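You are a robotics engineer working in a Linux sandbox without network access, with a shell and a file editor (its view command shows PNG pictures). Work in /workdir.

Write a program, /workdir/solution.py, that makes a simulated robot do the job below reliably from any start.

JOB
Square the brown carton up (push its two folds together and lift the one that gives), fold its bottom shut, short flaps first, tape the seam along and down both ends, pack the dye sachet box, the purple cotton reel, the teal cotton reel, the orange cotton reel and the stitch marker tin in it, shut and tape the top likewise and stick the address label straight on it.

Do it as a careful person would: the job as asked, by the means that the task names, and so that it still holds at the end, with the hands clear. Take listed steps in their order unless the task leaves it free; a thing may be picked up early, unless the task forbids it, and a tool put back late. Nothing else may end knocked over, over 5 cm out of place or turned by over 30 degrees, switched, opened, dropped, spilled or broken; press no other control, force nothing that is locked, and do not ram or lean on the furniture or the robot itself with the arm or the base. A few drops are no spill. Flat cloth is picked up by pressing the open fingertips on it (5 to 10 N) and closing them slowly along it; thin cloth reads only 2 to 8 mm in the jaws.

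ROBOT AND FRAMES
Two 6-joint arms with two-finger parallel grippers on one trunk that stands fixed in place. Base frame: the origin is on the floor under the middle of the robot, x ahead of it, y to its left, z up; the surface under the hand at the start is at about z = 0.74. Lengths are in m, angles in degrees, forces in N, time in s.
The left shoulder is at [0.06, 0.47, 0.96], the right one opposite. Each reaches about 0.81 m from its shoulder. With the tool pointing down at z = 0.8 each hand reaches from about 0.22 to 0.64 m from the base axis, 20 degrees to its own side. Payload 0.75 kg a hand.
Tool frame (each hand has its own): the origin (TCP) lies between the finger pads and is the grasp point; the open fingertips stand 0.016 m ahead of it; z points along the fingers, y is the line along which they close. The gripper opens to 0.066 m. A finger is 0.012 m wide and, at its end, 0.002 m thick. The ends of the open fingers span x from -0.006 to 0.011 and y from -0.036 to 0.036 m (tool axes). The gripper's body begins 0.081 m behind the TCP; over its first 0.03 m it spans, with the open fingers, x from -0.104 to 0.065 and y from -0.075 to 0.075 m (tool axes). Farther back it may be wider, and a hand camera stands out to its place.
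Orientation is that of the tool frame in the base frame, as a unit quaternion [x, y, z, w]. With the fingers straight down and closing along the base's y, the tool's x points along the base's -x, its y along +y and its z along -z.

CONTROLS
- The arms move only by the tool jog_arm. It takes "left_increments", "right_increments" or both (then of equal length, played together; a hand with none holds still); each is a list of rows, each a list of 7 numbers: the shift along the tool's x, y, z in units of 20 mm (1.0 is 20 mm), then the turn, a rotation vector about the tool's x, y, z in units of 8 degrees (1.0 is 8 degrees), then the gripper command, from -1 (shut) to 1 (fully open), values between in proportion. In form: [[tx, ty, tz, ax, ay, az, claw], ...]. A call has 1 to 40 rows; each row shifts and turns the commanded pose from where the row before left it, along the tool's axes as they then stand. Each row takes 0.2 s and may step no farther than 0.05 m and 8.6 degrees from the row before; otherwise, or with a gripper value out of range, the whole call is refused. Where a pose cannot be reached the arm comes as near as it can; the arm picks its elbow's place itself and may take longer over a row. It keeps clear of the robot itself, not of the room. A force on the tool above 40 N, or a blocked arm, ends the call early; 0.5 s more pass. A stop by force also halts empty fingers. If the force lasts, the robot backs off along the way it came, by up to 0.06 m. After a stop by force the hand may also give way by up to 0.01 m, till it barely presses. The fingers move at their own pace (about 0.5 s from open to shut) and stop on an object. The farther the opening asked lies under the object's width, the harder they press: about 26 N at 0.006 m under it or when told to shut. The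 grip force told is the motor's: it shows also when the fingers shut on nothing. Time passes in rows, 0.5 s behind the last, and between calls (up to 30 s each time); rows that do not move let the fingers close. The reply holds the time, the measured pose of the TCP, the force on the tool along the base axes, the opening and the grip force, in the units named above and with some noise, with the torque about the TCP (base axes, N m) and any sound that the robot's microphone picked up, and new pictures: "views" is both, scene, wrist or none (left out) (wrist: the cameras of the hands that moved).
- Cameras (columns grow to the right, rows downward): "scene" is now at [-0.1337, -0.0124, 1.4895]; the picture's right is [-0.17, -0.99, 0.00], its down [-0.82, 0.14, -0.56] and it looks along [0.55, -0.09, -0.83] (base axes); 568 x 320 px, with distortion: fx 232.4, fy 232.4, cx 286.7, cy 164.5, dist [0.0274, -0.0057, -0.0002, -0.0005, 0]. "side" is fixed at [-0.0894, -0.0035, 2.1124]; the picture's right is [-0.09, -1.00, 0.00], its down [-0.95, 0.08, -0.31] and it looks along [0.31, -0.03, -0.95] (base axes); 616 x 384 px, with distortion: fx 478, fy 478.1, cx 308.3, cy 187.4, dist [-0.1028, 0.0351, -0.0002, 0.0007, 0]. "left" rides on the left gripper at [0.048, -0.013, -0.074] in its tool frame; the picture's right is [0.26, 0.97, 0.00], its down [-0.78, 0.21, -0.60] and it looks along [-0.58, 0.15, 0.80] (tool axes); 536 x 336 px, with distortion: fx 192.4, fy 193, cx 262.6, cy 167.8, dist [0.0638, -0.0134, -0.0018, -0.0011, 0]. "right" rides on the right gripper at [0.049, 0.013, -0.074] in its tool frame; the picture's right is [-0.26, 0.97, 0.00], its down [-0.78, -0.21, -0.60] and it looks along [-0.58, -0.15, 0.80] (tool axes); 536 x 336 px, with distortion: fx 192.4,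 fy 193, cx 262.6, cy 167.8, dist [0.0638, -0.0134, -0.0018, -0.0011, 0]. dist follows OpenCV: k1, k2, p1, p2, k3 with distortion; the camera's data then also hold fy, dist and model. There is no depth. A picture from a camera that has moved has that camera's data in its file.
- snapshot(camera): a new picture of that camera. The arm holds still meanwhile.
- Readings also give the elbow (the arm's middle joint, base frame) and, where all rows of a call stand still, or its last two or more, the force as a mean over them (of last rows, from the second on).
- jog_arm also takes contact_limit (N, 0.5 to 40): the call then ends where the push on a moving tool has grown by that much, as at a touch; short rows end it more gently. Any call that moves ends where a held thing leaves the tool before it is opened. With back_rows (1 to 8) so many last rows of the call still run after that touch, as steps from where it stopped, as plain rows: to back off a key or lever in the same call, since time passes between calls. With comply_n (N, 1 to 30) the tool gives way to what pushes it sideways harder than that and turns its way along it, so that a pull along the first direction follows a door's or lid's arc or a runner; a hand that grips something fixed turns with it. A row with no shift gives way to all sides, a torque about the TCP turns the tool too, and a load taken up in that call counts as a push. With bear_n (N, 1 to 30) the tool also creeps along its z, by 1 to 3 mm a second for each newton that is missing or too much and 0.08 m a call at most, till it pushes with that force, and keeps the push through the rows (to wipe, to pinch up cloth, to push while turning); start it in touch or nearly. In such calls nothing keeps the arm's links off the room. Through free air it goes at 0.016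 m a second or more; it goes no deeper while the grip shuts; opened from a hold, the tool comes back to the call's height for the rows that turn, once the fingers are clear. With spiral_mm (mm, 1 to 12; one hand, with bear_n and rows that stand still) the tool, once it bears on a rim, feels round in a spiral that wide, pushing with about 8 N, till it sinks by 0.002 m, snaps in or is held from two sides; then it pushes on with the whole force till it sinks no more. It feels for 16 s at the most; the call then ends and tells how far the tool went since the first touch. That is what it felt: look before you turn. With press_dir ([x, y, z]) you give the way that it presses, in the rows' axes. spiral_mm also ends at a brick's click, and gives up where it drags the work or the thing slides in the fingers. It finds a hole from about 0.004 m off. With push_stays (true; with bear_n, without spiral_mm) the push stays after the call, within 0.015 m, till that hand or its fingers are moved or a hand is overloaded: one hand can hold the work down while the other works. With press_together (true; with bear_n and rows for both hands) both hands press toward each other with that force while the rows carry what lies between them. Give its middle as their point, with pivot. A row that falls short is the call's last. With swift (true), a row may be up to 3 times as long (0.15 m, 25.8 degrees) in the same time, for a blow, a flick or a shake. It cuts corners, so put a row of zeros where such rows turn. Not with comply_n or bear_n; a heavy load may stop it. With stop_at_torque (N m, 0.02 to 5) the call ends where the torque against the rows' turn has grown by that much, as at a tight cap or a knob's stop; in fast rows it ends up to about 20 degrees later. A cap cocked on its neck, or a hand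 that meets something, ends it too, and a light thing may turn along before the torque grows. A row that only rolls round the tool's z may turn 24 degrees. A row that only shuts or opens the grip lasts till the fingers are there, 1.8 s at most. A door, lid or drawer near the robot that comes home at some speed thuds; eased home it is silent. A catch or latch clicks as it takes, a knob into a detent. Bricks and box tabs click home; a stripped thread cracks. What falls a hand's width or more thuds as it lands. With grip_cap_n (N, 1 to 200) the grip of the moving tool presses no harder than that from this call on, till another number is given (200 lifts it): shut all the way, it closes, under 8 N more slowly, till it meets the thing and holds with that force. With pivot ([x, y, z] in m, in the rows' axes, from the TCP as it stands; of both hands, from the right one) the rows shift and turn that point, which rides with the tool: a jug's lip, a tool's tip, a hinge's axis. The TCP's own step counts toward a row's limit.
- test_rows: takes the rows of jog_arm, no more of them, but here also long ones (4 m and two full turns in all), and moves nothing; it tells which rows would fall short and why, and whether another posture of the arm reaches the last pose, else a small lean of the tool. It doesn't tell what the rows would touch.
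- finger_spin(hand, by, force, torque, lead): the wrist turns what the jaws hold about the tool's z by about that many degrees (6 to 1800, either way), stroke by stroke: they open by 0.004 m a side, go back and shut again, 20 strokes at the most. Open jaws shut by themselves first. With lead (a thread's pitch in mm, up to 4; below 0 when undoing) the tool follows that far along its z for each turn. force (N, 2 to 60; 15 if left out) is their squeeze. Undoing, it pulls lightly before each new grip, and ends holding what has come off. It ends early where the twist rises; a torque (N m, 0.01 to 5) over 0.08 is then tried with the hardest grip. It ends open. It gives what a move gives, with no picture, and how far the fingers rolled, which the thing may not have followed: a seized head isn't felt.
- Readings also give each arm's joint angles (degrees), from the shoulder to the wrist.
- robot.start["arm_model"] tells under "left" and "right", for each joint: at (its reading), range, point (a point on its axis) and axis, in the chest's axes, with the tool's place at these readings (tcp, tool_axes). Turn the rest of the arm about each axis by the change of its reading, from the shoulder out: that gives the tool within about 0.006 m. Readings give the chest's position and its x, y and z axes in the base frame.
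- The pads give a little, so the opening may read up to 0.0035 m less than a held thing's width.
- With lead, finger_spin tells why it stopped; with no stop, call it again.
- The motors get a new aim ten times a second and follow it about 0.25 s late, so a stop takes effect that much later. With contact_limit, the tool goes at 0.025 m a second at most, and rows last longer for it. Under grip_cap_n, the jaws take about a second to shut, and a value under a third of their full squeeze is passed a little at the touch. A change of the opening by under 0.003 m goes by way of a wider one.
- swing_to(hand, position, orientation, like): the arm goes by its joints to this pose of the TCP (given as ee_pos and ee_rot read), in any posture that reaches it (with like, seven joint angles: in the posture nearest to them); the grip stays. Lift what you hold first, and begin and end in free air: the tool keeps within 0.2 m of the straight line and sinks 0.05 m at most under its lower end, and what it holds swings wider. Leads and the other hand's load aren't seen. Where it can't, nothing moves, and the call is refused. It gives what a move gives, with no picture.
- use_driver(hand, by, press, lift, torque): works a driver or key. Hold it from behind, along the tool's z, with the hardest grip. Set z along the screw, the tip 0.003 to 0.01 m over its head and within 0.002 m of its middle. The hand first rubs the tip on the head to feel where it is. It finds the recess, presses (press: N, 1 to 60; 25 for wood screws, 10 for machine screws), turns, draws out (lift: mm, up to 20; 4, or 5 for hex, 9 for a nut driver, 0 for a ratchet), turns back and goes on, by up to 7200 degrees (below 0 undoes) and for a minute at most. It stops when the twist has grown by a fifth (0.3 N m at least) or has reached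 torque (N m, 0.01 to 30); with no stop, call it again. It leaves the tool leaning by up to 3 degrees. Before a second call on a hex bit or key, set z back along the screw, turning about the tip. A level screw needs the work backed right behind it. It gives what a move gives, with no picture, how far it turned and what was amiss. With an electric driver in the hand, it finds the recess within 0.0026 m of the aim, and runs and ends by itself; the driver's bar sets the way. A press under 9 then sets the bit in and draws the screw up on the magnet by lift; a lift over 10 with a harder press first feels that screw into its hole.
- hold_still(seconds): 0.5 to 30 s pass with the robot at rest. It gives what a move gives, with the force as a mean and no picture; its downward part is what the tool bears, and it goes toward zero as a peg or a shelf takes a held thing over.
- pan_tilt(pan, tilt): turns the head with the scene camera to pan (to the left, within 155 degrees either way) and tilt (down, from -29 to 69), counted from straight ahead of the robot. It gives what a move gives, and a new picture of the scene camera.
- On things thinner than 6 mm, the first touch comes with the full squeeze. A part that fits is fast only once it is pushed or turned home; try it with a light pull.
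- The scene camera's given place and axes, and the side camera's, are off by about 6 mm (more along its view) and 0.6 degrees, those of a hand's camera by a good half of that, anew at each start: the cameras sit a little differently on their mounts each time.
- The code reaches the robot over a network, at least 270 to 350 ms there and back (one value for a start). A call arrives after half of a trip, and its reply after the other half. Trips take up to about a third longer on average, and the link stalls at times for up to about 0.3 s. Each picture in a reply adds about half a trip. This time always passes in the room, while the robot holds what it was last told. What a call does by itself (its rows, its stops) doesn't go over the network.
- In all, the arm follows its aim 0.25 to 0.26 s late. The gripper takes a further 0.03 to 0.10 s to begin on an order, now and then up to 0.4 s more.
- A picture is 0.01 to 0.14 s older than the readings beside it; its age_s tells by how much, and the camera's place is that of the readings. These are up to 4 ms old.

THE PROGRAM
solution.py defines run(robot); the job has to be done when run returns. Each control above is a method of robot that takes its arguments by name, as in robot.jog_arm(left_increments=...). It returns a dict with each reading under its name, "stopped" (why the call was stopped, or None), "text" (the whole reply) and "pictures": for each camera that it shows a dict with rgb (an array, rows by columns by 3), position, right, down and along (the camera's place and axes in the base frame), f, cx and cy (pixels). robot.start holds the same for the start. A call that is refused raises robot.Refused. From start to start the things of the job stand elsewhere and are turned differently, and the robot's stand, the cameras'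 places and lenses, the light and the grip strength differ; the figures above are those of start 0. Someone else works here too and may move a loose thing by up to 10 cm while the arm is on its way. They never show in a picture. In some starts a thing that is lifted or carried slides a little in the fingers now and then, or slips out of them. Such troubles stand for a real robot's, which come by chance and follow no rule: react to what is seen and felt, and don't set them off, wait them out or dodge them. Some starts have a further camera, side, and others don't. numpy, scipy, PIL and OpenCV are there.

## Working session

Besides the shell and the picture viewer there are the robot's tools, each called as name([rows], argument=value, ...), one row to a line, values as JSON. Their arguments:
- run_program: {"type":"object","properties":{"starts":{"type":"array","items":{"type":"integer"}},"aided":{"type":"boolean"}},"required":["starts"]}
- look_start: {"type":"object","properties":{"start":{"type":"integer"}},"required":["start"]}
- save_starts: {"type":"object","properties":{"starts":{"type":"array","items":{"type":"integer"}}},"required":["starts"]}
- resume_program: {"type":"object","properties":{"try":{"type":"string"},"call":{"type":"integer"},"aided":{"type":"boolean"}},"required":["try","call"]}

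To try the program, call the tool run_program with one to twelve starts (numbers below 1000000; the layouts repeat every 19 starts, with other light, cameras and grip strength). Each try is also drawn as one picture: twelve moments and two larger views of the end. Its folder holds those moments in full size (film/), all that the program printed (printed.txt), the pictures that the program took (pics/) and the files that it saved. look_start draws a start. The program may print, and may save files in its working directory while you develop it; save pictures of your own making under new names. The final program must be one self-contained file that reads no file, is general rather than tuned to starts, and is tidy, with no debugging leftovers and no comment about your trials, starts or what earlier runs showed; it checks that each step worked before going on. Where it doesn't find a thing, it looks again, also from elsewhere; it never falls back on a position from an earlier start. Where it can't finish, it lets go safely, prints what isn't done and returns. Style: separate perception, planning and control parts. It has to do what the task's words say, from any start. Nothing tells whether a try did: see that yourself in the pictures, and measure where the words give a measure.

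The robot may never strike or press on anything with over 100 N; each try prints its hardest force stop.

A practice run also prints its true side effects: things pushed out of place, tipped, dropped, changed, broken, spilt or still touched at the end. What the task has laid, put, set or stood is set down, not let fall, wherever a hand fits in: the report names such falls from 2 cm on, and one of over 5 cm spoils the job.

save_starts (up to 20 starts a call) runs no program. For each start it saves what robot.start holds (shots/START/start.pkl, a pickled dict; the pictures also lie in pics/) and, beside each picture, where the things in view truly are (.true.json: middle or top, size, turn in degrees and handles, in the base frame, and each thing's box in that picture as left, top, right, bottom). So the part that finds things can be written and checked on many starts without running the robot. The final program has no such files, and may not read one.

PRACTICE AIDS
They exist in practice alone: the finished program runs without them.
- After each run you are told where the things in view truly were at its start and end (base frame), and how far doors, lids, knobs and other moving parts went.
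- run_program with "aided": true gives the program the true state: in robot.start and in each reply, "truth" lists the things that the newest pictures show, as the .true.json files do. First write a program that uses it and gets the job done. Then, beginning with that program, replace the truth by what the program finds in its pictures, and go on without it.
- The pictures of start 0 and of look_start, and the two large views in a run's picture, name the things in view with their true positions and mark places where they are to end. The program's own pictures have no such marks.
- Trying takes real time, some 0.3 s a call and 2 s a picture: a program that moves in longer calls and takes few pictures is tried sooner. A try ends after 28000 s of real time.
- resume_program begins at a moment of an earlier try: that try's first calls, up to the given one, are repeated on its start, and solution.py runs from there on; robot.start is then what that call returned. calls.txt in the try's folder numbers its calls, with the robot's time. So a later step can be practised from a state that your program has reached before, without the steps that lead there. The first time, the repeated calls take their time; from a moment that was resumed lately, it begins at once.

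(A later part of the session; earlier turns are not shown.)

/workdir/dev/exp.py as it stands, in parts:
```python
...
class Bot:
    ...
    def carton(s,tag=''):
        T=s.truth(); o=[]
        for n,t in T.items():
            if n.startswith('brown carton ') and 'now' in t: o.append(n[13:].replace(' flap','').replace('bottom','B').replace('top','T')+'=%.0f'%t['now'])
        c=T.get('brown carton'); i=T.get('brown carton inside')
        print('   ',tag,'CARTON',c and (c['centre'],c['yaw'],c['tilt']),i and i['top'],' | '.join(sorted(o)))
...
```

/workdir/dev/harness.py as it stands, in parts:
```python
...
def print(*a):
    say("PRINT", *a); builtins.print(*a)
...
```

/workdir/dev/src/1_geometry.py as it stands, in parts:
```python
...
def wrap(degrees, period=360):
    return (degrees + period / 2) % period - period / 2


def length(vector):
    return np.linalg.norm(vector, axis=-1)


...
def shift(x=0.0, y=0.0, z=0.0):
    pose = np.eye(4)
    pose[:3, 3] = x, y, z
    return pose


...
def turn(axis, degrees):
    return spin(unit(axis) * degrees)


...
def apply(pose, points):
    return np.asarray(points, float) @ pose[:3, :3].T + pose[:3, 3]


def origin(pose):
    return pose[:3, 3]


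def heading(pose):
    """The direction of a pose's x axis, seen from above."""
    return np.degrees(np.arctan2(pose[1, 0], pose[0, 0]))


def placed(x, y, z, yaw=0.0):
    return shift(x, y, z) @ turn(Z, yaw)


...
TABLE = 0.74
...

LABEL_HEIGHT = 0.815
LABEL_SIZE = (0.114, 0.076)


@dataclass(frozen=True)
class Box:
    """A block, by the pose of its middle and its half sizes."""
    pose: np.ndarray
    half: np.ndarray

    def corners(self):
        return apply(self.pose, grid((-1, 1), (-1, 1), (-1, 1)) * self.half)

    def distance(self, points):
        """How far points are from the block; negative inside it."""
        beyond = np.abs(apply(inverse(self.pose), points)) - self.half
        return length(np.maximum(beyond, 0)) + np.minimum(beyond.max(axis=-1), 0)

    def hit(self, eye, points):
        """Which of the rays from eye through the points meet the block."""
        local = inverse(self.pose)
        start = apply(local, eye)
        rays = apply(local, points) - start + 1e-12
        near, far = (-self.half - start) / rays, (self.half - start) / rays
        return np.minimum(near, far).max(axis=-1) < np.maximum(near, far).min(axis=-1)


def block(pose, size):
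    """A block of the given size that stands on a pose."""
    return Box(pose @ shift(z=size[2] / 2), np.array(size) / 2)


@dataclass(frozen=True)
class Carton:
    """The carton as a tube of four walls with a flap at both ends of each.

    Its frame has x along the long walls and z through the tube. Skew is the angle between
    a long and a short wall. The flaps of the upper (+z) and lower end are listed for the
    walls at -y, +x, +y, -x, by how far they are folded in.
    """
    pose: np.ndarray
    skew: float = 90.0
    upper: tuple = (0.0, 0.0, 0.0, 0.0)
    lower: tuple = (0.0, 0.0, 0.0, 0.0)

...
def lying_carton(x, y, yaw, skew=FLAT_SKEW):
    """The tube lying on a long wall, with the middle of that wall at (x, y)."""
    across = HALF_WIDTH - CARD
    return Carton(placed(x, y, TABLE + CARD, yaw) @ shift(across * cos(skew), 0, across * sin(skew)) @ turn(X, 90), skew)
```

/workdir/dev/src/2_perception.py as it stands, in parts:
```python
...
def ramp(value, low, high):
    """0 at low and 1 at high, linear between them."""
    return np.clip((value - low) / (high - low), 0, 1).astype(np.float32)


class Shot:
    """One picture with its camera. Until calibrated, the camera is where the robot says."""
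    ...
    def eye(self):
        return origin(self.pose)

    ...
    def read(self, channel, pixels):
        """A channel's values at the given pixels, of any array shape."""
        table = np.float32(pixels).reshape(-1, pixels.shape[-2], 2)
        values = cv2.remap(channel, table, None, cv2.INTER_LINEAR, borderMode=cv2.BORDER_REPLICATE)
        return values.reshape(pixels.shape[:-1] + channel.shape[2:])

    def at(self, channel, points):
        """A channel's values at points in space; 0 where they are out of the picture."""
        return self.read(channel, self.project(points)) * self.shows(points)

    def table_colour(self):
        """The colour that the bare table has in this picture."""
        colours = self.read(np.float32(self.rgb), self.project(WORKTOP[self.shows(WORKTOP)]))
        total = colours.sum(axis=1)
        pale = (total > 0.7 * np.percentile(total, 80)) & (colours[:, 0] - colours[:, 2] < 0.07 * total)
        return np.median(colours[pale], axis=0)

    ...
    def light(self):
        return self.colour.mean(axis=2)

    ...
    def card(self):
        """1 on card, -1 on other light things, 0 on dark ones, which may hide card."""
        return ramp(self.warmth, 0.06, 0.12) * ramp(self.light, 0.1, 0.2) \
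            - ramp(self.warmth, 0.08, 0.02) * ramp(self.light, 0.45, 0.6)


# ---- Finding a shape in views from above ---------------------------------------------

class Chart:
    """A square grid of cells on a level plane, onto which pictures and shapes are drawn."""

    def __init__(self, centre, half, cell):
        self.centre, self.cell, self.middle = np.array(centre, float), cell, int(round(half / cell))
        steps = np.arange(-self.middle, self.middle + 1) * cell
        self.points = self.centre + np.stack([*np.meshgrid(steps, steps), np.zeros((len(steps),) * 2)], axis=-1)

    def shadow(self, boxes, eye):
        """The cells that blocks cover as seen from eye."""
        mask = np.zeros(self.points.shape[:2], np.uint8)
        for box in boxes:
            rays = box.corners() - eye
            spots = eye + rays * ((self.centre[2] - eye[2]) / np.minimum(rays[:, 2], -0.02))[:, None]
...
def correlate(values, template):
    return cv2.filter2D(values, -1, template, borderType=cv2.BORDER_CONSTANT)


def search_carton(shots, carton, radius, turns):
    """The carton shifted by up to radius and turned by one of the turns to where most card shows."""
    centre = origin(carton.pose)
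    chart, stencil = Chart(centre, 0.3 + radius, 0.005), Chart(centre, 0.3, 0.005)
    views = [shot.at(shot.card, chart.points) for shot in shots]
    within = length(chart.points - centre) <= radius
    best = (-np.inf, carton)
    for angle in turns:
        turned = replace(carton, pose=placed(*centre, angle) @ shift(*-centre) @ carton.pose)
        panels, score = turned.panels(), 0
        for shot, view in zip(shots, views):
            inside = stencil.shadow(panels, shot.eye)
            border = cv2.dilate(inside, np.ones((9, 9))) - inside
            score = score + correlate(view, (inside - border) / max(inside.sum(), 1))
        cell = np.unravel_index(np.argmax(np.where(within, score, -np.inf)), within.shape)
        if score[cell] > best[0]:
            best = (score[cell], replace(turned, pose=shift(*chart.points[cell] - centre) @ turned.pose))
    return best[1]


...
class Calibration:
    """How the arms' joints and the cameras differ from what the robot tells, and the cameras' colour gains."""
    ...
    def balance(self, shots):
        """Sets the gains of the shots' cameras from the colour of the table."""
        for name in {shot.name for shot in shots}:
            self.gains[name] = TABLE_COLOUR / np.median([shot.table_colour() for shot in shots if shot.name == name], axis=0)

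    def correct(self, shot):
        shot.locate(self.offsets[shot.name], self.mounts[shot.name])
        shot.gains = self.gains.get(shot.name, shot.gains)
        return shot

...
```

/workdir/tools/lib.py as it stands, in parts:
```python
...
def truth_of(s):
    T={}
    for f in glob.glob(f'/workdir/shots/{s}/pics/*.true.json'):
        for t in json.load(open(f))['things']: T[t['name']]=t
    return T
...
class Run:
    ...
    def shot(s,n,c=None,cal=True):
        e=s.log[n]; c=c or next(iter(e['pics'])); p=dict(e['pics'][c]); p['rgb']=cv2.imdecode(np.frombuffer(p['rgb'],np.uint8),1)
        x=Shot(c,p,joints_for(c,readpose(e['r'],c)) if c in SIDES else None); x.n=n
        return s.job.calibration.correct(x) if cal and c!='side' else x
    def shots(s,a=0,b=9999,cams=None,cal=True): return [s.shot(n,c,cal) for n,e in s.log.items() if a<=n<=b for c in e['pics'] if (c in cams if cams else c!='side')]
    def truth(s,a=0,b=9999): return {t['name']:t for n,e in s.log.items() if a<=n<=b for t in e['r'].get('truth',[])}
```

View /workdir/view/a.png

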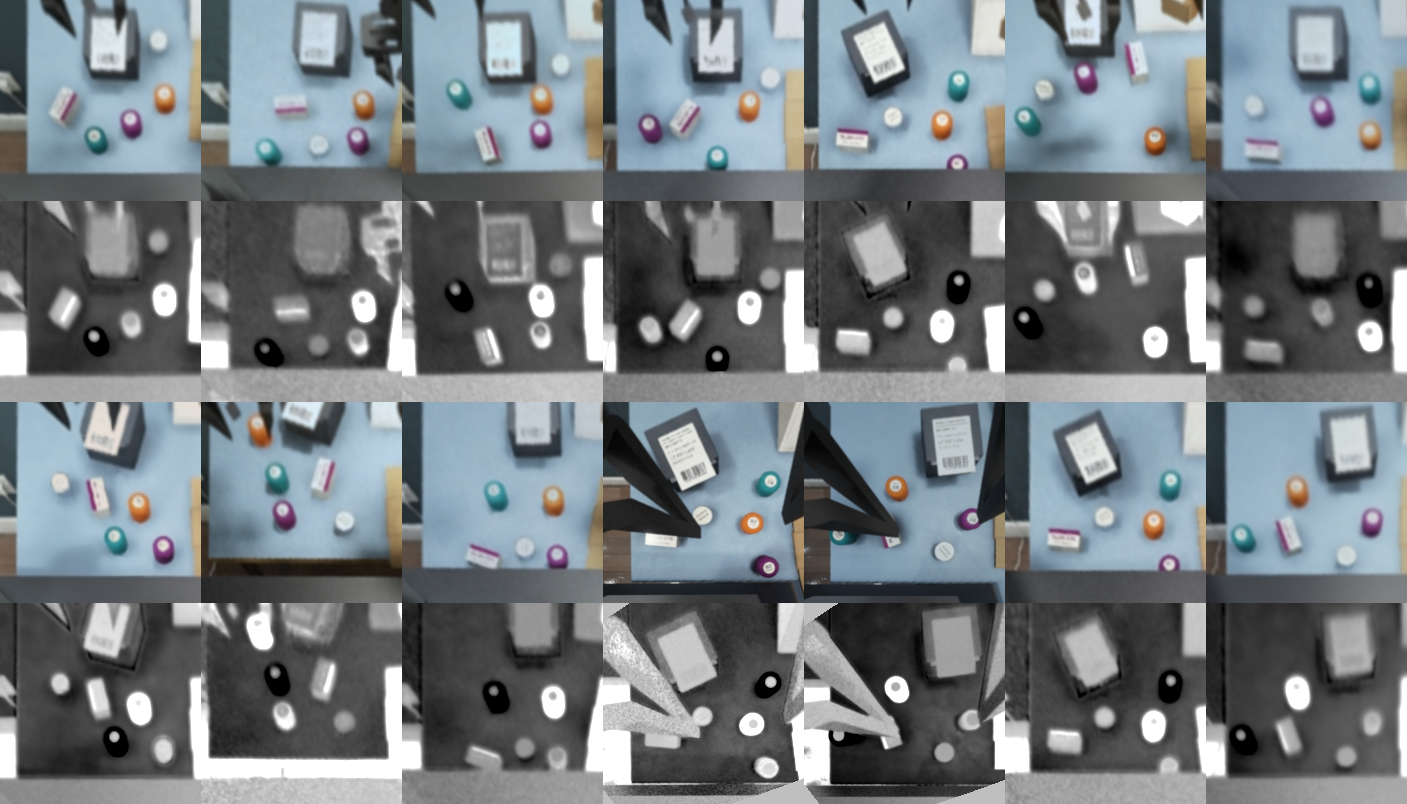

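```bash
cd /workdir && python3 - <<'E'
f='dev/src/1_geometry.py'; s=open(f).read()
s=s.replace('''LABEL_HEIGHT = 0.815
LABEL_SIZE = (0.114, 0.076)
''','''REEL, TIN = (0.049, 0.049, 0.042), (0.049, 0.049, 0.026)
ITEMS = {"dye sachet box": (0.075, 0.04, 0.03), "purple cotton reel": REEL, "teal cotton reel": REEL,
         "orange cotton reel": REEL, "stitch marker tin": TIN}

LABEL_HEIGHT, LABEL_LENGTH, LABEL_WIDTH = 0.815, 0.114, 0.076

# The tape gun's frame: x along the handle towards the roller, z along the roll's axle.
GUN_HALF_THICKNESS = 0.029
GUN_HUB, GUN_HANDLE, GUN_ROLLER = np.array([[0.04, 0.007, 0], [-0.093, -0.017, 0], [0.139, -0.048, 0]])
ROLL_RADIUS, ROLLER_RADIUS = 0.055, 0.015
''')
open(f,'w').write(s)
f='dev/src/2_perception.py'; s=open(f).read()
s=s.replace('''            - ramp(self.warmth, 0.08, 0.02) * ramp(self.light, 0.45, 0.6)
''','''            - ramp(self.warmth, 0.08, 0.02) * ramp(self.light, 0.45, 0.6)

    @cached_property
    def hues(self):
        """For each colour that the things have, how much a pixel is of it, from 0 to 1."""
        red, green, blue = np.moveaxis(self.colour / (3 * self.light[..., None] + 0.15), -1, 0)
        lit = ramp(self.light, 0.35, 0.5)
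        hues = {"purple": ramp(np.minimum(red, blue) - green, 0.02, 0.08),
                "teal": ramp(np.minimum(green, blue) - red, 0.09, 0.17) * ramp(self.light, 0.2, 0.3),
                "orange": ramp(red - blue, 0.18, 0.3) * ramp(green - blue, 0.05, 0.1),
                "red": ramp(red - green, 0.12, 0.22) * ramp(np.abs(green - blue), 0.09, 0.05),
                "dark": ramp(self.light, 0.6, 0.4)}
        plain = 1 - np.maximum.reduce([hues[name] for name in ("purple", "teal", "orange", "red")])
        paleness = ramp(self.warmth, -0.062, -0.035)
        hues["white"] = paleness * ramp(self.warmth, 0.1, 0.06) * plain * ramp(self.light, 0.45, 0.65)
        hues["table"] = (1 - paleness) * plain * lit
        return hues
''')
s=s.replace('''def search_carton(''','''@dataclass(frozen=True)
class Patch:
    """A level part of a pattern, and how much each hue seen there speaks for the thing.

    It is the band from inner to outer round a rectangle, which may be as small as a point.
    """
    height: float
    hues: dict
    outer: float
    inner: float = -1.0
    half: tuple = (0.0, 0.0)
    centre: tuple = (0.0, 0.0)

    def stencil(self, chart, yaw):
        beyond = np.abs(apply(turn(Z, -yaw), chart.points)[..., :2] - self.centre) - self.half
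        distance = length(np.maximum(beyond, 0)) + np.minimum(beyond.max(axis=-1), 0)
        cover = ramp(np.minimum(self.outer - distance, distance - self.inner), -chart.cell / 2, chart.cell / 2)
        return cover / cover.sum()

    def size(self):
        return length(self.centre) + length(self.half) + self.outer


def solid_pattern(height, hues, radius=0.0, half=(0.0, 0.0)):
    """A thing of the given hues that stands by itself on the table."""
    inside = {**{hue: 0.3 for hue in hues}, "table": -0.3}
    around = {**{hue: -0.2 for hue in hues}, "table": 0.2}
    return [patch for level in (TABLE, TABLE + height)
            for patch in (Patch(level, inside, radius, half=half), Patch(level, around, radius + 0.012, radius, half))]


def reel_pattern(hue):
    top, radius = TABLE + REEL[2], REEL[0] / 2
    return [Patch(top, {hue: 0.5, "white": -0.2, "table": -0.5}, radius, 0.016), Patch(top, {hue: -0.3, "white": 0.2}, 0.015),
            Patch(TABLE + REEL[2] / 2, {hue: 0.3, "table": -0.3}, radius),
            Patch(TABLE + REEL[2] / 2, {hue: -0.3, "table": 0.2}, radius + 0.025, radius + 0.01)]


def dye_box_pattern():
    long, short, height = ITEMS["dye sachet box"]
    half = (long / 2, short / 2)
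    return solid_pattern(height, ("white", "purple"), half=half) + [Patch(TABLE + height, {"purple": 0.5}, 0, half=half)]


LABEL_HALF = (LABEL_LENGTH / 2, LABEL_WIDTH / 2)
PATTERNS = {
    "purple cotton reel": reel_pattern("purple"),
    "teal cotton reel": reel_pattern("teal"),
    "orange cotton reel": reel_pattern("orange"),
    "dye sachet box": dye_box_pattern(),
    "stitch marker tin": solid_pattern(TIN[2], ("white",), radius=TIN[0] / 2),
    "address label": [Patch(LABEL_HEIGHT, {"white": 0.3, "table": -0.1}, 0, half=LABEL_HALF),
                      Patch(LABEL_HEIGHT, {"dark": -0.4}, 0, -0.006, LABEL_HALF),
                      Patch(LABEL_HEIGHT, {"dark": 0.8, "white": -0.4}, 0.01, 0, LABEL_HALF)],
    "tape gun": [Patch(TABLE + 0.055, {"red": 0.4, "orange": -0.3, "table": -0.3}, 0.038, centre=GUN_HUB[:2]),
                 Patch(TABLE + 0.055, {"orange": 0.3, "red": -0.3, "table": -0.3}, ROLL_RADIUS, 0.039, centre=GUN_HUB[:2]),
                 Patch(TABLE + 0.03, {"red": 0.4, "table": -0.4}, 0, half=(0.06, 0.0115), centre=GUN_HANDLE[:2]),
                 Patch(TABLE + 0.03, {"red": -0.3}, 0.02, 0, (0.06, 0.0115), GUN_HANDLE[:2])],
    "leaflet": [Patch(TABLE, {"white": 0.6, "table": -0.6}, 0, half=(0.01, 0.21), centre=(0.01, 0)),
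                Patch(TABLE, {"white": -0.6, "table": 0.4}, 0, half=(0.01, 0.21), centre=(-0.01, 0)),
                Patch(TABLE, {"white": -0.2}, 0, half=(0.01, 0.02), centre=(0.01, 0.235)),
                Patch(TABLE, {"white": -0.2}, 0, half=(0.01, 0.02), centre=(0.01, -0.235))],
}
TURNS = {"dye sachet box": range(-90, 90, 10), "address label": range(-42, 43, 6), "tape gun": range(-60, 61, 5),
         "leaflet": range(-30, 31, 3)}


def match(shots, pattern, centre, radius, yaws, cell, avoid=()):
    """The pose on the table where a pattern fits the pictures best, and its best score in any one of them."""
    size = max(patch.size() for patch in pattern)
    chart, stencil = Chart((*centre[:2], TABLE), radius + size, cell), Chart((0, 0, 0), size + cell, cell)
    allowed = length(chart.points - chart.centre) <= radius
    for box in avoid:
        allowed &= box.distance(chart.points + 0.01 * Z) > 0
    views = []
    for patch in pattern:
        level = chart.points + (patch.height - TABLE) * Z
        views.append([shot.at(sum(weight * shot.hues[hue] for hue, weight in patch.hues.items()), level) for shot in shots])
    best = (-np.inf, None, None)
    for yaw in yaws:
        score = sum(correlate(np.float32(sum(seen)), patch.stencil(stencil, yaw)) for patch, seen in zip(pattern, views))
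        index = np.unravel_index(np.argmax(np.where(allowed, score, -np.inf)), allowed.shape)
        best = max(best, (score[index], index, yaw), key=lambda entry: entry[0])
    _, index, yaw = best
    singly = sum(np.array([correlate(np.float32(view), patch.stencil(stencil, yaw))[index] for view in seen])
                 for patch, seen in zip(pattern, views))
    return placed(*chart.points[index], yaw), singly.max()


def find(shots, name, centre, radius, avoid=()):
    """Where the named thing stands within radius of centre and outside the avoided blocks, or None."""
    yaws = TURNS.get(name, (0,))
    pose, _ = match(shots, PATTERNS[name], centre, radius, yaws, 0.004, avoid)
    yaws = heading(pose) + np.linspace(-0.75, 0.75, 7) * (yaws[1] - yaws[0]) if name in TURNS else yaws
    pose, score = match(shots, PATTERNS[name], origin(pose), 0.008, yaws, 0.001 if name != "leaflet" else 0.003)
    find.score = score
    return pose if score > 0.45 else None


def search_carton(''')
open(f,'w').write(s)
E
cat > tools/t_find.py <<'E'
exec(open('/workdir/tools/lib.py').read())
def test(tag,shots,T,g=np.zeros(3)):
    o=[]; av=[]; y=T['brown carton inside']['top'][1]; t0=time.time()
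    for n in ['address label','leaflet','tape gun']+[n for n in PATTERNS if n in ITEMS]:
        c,r={'leaflet':((0.55,y-0.07),0.15),'tape gun':((0.42,y-0.42),0.2)}.get(n,((0.38,y+0.32),0.3))
        p=find(shots,n,c,r,av if n in ITEMS else ()); t=T.get(n) or T.get('red '+n)
        if p is not None and n in ITEMS: av.append(block(p,np.array(ITEMS[n])+0.03))
        if p is not None and n=='address label': av.append(block(p@shift(0.02),(0.16,0.14,0.1)))
        if p is not None and n=='leaflet': av.append(block(p@shift(0.1),(0.22,0.44,0.1)))
        w=f"{n[:3]} {find.score:.2f}"
        if p is None: w+=' NONE'
        elif t:
            tc=np.array(t['centre'])+g-(0.0965*X if n=='leaflet' else 0); w+=f" {length((origin(p)-tc)[:2])*1000:.0f}"
            if n in TURNS: w+=f"/{wrap(heading(p)-t['yaw']-(90 if n in('address label','leaflet') else 0),180):.0f}"
        o.append(w)
    print(tag,' | '.join(o),f'{time.time()-t0:.1f}s')
if len(sys.argv)==1:
  for k in range(19):
    d=pickle.load(open(f'/workdir/shots/{k}/start.pkl','rb')); s=Shot('scene',d['pictures']['scene']); cal=Calibration(); cal.balance([s]); cal.correct(s)
    test(k,[s],truth_of(k))
for n in sys.argv[1:] or ('045_start5','045_start13'):
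    R=Run(n); T=R.truth(0,43); t=T['brown carton']; g=origin(R.at(1).carton.pose)-origin(lying_carton(*t['centre'][:2],t['yaw']).pose)
    test(n,[R.shot(5)],T,g); test(n,[R.shot(i) for i in(5,23,42)],T,g); test(n,R.shots(5,43),T,g)
E
python3 tools/t_find.py
```

```text
0 add 0.50 272/38 | lea 0.47 | tap 0.56 | pur 0.76 7 | tea 0.59 8 | ora 0.54 8 | dye 0.68 6/-2 | sti 0.48 4 2.1s
1 add 0.44 NONE | lea 0.45 NONE | tap 0.63 | pur 0.76 6 | tea 0.39 NONE | ora 0.54 5 | dye 0.67 10/4 | sti 0.50 19 2.0s
2 add 0.47 295/34 | lea 0.76 | tap 0.59 | pur 0.78 10 | tea 0.50 10 | ora 0.57 11 | dye 0.74 10/2 | sti 0.46 17 2.0s
3 add 0.50 332/39 | lea 0.84 | tap 0.70 | pur 0.81 12 | tea 0.58 11 | ora 0.61 12 | dye 0.72 14/1 | sti 0.51 16 2.1s
4 add 0.51 301/43 | lea 0.60 | tap 0.54 | pur 0.66 13 | tea 0.50 14 | ora 0.43 NONE | dye 0.58 9/16 | sti 0.44 NONE 2.1s
5 add 0.57 5/-1 | lea 0.86 | tap 0.63 | pur 0.53 4 | tea 0.64 4 | ora 0.65 4 | dye 0.76 9/2 | sti 0.58 7 2.1s
6 add 0.49 346/27 | lea 0.78 8/-0 | tap 0.51 | pur 0.61 9 | tea 0.48 10 | ora 0.53 12 | dye 0.73 5/1 | sti 0.55 11 2.0s
7 add 0.49 16/10 | lea 0.82 | tap 0.71 | pur 0.88 11 | tea 0.66 12 | ora 0.76 9 | dye 0.79 13/2 | sti 0.53 14 2.0s
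8 add 0.48 364/41 | lea 0.69 | tap 0.66 | pur 0.71 7 | tea 0.60 6 | ora 0.51 9 | dye 0.81 6/-1 | sti 0.49 6 2.0s
9 add 0.45 278/-2 | lea 0.76 | tap 0.69 | pur 0.69 9 | tea 0.44 NONE | ora 0.43 NONE | dye 0.64 14/0 | sti 0.39 NONE 2.0s
10 add 0.51 346/32 | lea 0.84 | tap 0.66 | pur 0.78 16 | tea 0.67 15 | ora 0.60 15 | dye 0.86 16/0 | sti 0.58 16 2.0s
11 add 0.51 333/51 | lea 0.47 | tap 0.59 | pur 0.85 5 | tea 0.63 5 | ora 0.62 4 | dye 0.63 9/4 | sti 0.59 10 2.0s
12 add 0.51 361/39 | lea 0.54 | tap 0.70 | pur 0.79 6 | tea 0.62 8 | ora 0.60 9 | dye 0.65 11/-1 | sti 0.59 12 2.1s
13 add 0.51 376/30 | lea 0.80 | tap 0.61 | pur 0.70 5 | tea 0.55 4 | ora 0.49 3 | dye 0.82 6/-2 | sti 0.64 12 2.1s
14 add 0.47 285/48 | lea 0.82 | tap 0.75 | pur 0.87 12 | tea 0.79 14 | ora 0.65 15 | dye 0.84 12/-0 | sti 0.52 13 2.0s
15 add 0.44 NONE | lea 0.59 | tap 0.58 | pur 0.83 4 | tea 0.67 2 | ora 0.63 4 | dye 0.77 9/0 | sti 0.53 10 2.0s
16 add 0.55 6/-6 | lea 0.83 | tap 0.57 | pur 0.69 8 | tea 0.58 4 | ora 0.58 6 | dye 0.72 9/-3 | sti 0.68 6 2.0s
17 add 0.48 335/53 | lea 0.78 | tap 0.62 | pur 0.83 8 | tea 0.57 10 | ora 0.58 12 | dye 0.71 7/-2 | sti 0.60 3 2.0s
18 add 0.50 358/34 | lea 0.83 | tap 0.67 | pur 0.76 11 | tea 0.56 8 | ora 0.52 6 | dye 0.67 15/-1 | sti 0.57 21 2.0s
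045_start5 add 0.64 1/-1 | lea 0.84 3/0 | tap 0.64 12/0 | pur 0.58 3 | tea 0.62 3 | ora 0.64 4 | dye 0.76 2/2 | sti 0.60 1 2.0s
045_start5 add 0.66 1/-1 | lea 0.84 2/0 | tap 0.85 6/3 | pur 0.91 2 | tea 0.88 2 | ora 0.87 2 | dye 0.69 2/2 | sti 0.76 1 2.8s
045_start5 add 0.40 NONE | lea 0.86 4/0 | tap 0.80 5/3 | pur 0.93 1 | tea 0.93 1 | ora 0.85 2 | dye 0.66 4/5 | sti 0.75 1 9.4s
045_start13 add 0.51 379/32 | lea 0.77 3/0 | tap 0.59 11/3 | pur 0.70 8 | tea 0.60 10 | ora 0.50 10 | dye 0.84 7/0 | sti 0.66 2 2.0s
045_start13 add 0.50 376/28 | lea 0.77 3/0 | tap 0.85 4/2 | pur 0.79 4 | tea 0.50 6 | ora 0.85 4 | dye 0.84 5/0 | sti 0.86 2 2.8s
045_start13 add 0.57 5/-2 | lea 0.87 4/-0 | tap 0.69 3/6 | pur 0.90 1 | tea 0.47 1 | ora 0.84 2 | dye 0.43 NONE | sti 0.81 1 9.2s
```

```bash
cd /workdir && python3 - <<'E'
f='dev/src/2_perception.py'; s=open(f).read()
s=s.replace('''"dark": ramp(self.light, 0.6, 0.4)}''','''"bright": ramp(self.light, 0.5, 0.9)}''')
a=s.index('    "address label": [Patch'); b=s.index('    "tape gun": [Patch')
s=s[:a]+'''    "address label": [Patch(LABEL_HEIGHT, {"white": 0.4, "table": -0.4}, 0, half=LABEL_HALF),
                      Patch(LABEL_HEIGHT, {"bright": 0.6}, 0, -0.007, LABEL_HALF),
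                      Patch(LABEL_HEIGHT, {"bright": -0.6, "white": -0.1}, 0.01, 0, LABEL_HALF)],
'''+s[b:]
s=s.replace('''        views.append([shot.at(sum(weight * shot.hues[hue] for hue, weight in patch.hues.items()), level) for shot in shots])
''','''        views.append([shot.at(sum(weight * shot.hues[hue] for hue, weight in patch.hues.items()), level) * steep
                      for shot, steep in zip(shots, steepness)])
''').replace('''    views = []
    for patch in pattern:''','''    steepness = [ramp((shot.eye[2] - TABLE) / length(chart.points - shot.eye), 0.5, 0.65) for shot in shots]
    views = []
    for patch in pattern:''').replace("score > 0.45","score > 0.35")
open(f,'w').write(s)
f='tools/t_find.py'; s=open(f).read()
s=s.replace("['address label','leaflet','tape gun']","['leaflet','address label','tape gun']").replace("av if n in ITEMS else ()","av if n!='tape gun' else ()")
open(f,'w').write(s)
E
python3 tools/t_find.py | cut -c1-170; python3 - <<'E'
exec(open('/workdir/tools/lib.py').read())
for n in('045_start5','045_start13'):
    print([ (s.name[0],)+tuple((s.table_colour()*s.gains).round(2).tolist()) for s in Run(n).shots(5,43)])
E
```

```text
0 lea 0.47 | add 0.71 6/-1 | tap 0.55 | pur 0.76 7 | tea 0.59 8 | ora 0.54 8 | dye 0.68 6/-2 | sti 0.48 4 2.0s
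1 lea 0.45 | add 0.57 9/1 | tap 0.63 | pur 0.76 6 | tea 0.39 9 | ora 0.54 5 | dye 0.67 10/4 | sti 0.50 19 2.0s
2 lea 0.76 | add 0.44 13/2 | tap 0.59 | pur 0.78 10 | tea 0.50 10 | ora 0.57 11 | dye 0.74 10/2 | sti 0.46 17 2.0s
3 lea 0.84 | add 0.66 14/0 | tap 0.70 | pur 0.81 12 | tea 0.58 11 | ora 0.61 12 | dye 0.72 14/1 | sti 0.51 16 2.0s
4 lea 0.60 | add 0.72 10/-0 | tap 0.54 | pur 0.66 13 | tea 0.50 14 | ora 0.43 14 | dye 0.58 9/16 | sti 0.44 9 2.0s
5 lea 0.86 | add 0.84 6/-1 | tap 0.61 | pur 0.53 4 | tea 0.64 4 | ora 0.65 4 | dye 0.76 9/2 | sti 0.58 7 2.1s
6 lea 0.78 8/-0 | add 0.72 10/0 | tap 0.51 | pur 0.61 9 | tea 0.48 10 | ora 0.53 12 | dye 0.73 5/1 | sti 0.55 11 2.1s
7 lea 0.82 | add 0.69 11/2 | tap 0.71 | pur 0.88 11 | tea 0.66 12 | ora 0.76 9 | dye 0.79 13/2 | sti 0.53 14 2.1s
8 lea 0.69 | add 0.73 6/0 | tap 0.66 | pur 0.71 7 | tea 0.60 6 | ora 0.51 9 | dye 0.81 6/-1 | sti 0.49 6 2.2s
9 lea 0.76 | add 0.65 15/0 | tap 0.69 | pur 0.69 9 | tea 0.44 7 | ora 0.43 5 | dye 0.64 14/0 | sti 0.38 26 2.0s
10 lea 0.83 | add 0.58 19/3 | tap 0.66 | pur 0.78 16 | tea 0.67 15 | ora 0.60 15 | dye 0.86 16/0 | sti 0.58 16 2.0s
11 lea 0.47 | add 0.72 8/0 | tap 0.59 | pur 0.85 5 | tea 0.63 5 | ora 0.62 4 | dye 0.63 9/4 | sti 0.59 10 2.0s
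12 lea 0.54 | add 0.75 11/2 | tap 0.70 | pur 0.79 6 | tea 0.62 8 | ora 0.60 9 | dye 0.65 11/-1 | sti 0.59 12 2.0s
13 lea 0.80 | add 0.64 8/-1 | tap 0.60 | pur 0.70 5 | tea 0.55 4 | ora 0.49 3 | dye 0.82 6/-2 | sti 0.64 12 2.1s
14 lea 0.82 | add 0.67 14/0 | tap 0.75 | pur 0.87 12 | tea 0.79 14 | ora 0.65 15 | dye 0.84 12/-0 | sti 0.52 13 2.1s
15 lea 0.59 | add 0.72 13/0 | tap 0.58 | pur 0.83 4 | tea 0.67 2 | ora 0.63 4 | dye 0.77 9/0 | sti 0.53 10 2.1s
16 lea 0.83 | add 0.65 4/-2 | tap 0.57 | pur 0.69 8 | tea 0.58 4 | ora 0.58 6 | dye 0.72 9/-3 | sti 0.68 6 2.0s
17 lea 0.78 | add 0.75 7/0 | tap 0.62 | pur 0.83 8 | tea 0.57 10 | ora 0.58 12 | dye 0.71 7/-2 | sti 0.60 3 2.0s
18 lea 0.83 | add 0.76 12/0 | tap 0.67 | pur 0.76 11 | tea 0.56 8 | ora 0.52 6 | dye 0.67 15/-1 | sti 0.57 21 2.1s
045_start5 lea 0.84 3/0 | add 0.84 1/-1 | tap 0.63 11/0 | pur 0.58 3 | tea 0.62 3 | ora 0.64 4 | dye 0.76 2/2 | sti 0.60 1 2.1s
045_start5 lea 0.84 2/0 | add 0.85 1/-1 | tap 0.85 6/3 | pur 0.91 2 | tea 0.88 2 | ora 0.87 2 | dye 0.69 2/2 | sti 0.76 1 3.0s
045_start5 lea 0.82 4/0 | add 0.85 1/-1 | tap 0.77 6/2 | pur 0.89 0 | tea 0.93 1 | ora 0.85 2 | dye 0.21 NONE | sti 0.21 NONE 10.1s
045_start13 lea 0.77 3/0 | add 0.69 5/0 | tap 0.59 11/3 | pur 0.70 8 | tea 0.60 10 | ora 0.50 10 | dye 0.84 7/0 | sti 0.66 2 2.0s
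045_start13 lea 0.77 3/0 | add 0.86 2/-1 | tap 0.85 4/2 | pur 0.79 4 | tea 0.50 6 | ora 0.85 4 | dye 0.84 5/0 | sti 0.86 2 2.8s
045_start13 lea 0.84 3/-0 | add 0.86 1/-1 | tap 0.85 5/2 | pur 0.90 1 | tea 0.50 6 | ora 0.85 4 | dye 0.43 139/72 | sti 0.19 NONE 9.9s
[('s', 0.8, 0.92, 1.0), ('l', 0.83, 0.95, 1.03), ('l', 0.8, 0.92, 1.0), ('l', 0.87, 1.0, 1.09), ('l', 0.89, 1.02, 1.1), ('l', 0.93, 1.06, 1.14), ('l', 0.79, 0.9, 0.98), ('l', 0.74, 0.86, 0.93), ('l', 0.8, 0.91, 1.0), ('l', 0.76, 0.88, 0.95), ('r', 0.75, 0.86, 0.95), ('r', 0.81, 0.93, 1.02), ('r', 0.78, 0.88, 0.96), ('r', 0.81, 0.93, 1.02), ('r', 0.82, 0.94, 1.04), ('r', 0.68, 0.8, 0.89), ('r', 0.85, 0.97, 1.06), ('r', 0.87, 1.0, 1.09), ('r', 0.78, 0.84, 0.9)]
[('s', 0.8, 0.92, 1.0), ('l', 0.82, 0.93, 1.0), ('l', 0.8, 0.92, 0.99), ('l', 0.7, 0.81, 0.88), ('l', 0.87, 0.99, 1.08), ('l', 0.87, 1.0, 1.09), ('l', 0.84, 0.96, 1.05), ('l', 0.85, 0.97, 1.06), ('l', 0.65, 0.77, 0.84), ('l', 0.68, 0.8, 0.88), ('r', 0.85, 0.96, 1.03), ('r', 0.75, 0.87, 0.95), ('r', 0.8, 0.92, 1.0), ('r', 0.82, 0.93, 1.01), ('r', 0.71, 0.83, 0.9), ('r', 0.9, 1.04, 1.11), ('r', 0.77, 0.89, 0.96), ('r', 0.74, 0.87, 0.95), ('r', 0.85, 0.94, 1.02)]
```

```bash
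cd /workdir && ls dev dev/src tools && wc -l dev/src/*.py
```

```text
dev:
base0.py
common.py
e1.py
e10.py
e11.py
e12.py
e13.py
e14.py
e15.py
e16.py
e17.py
e18.py
e19.py
e2.py
e20.py
e21.py
e22.py
e23.py
e24.py
e3.py
e4.py
e5.py
e6.py
e7.py
e8.py
e9.py
exp.py
geo.py
harness.py
src
tape.py

dev/src:
1_geometry.py
2_perception.py
3_planning.py
4_control.py
5_job.py

tools:
an1.py
an2.py
an3.py
an4.py
an5.py
an6.py
an7.py
an8.py
col.py
last.py
lay.py
lay2.py
lib.py
mk.py
mk.sh
mont.py
ortho.py
ov.py
t_cal.py
t_cal2.py
t_ch.py
t_find.py
t_plate.py
tau.py
up.py
v.py
zoom.py
  287 dev/src/1_geometry.py
  390 dev/src/2_perception.py
  129 dev/src/3_planning.py
  186 dev/src/4_control.py
   40 dev/src/5_job.py
 1032 total
```

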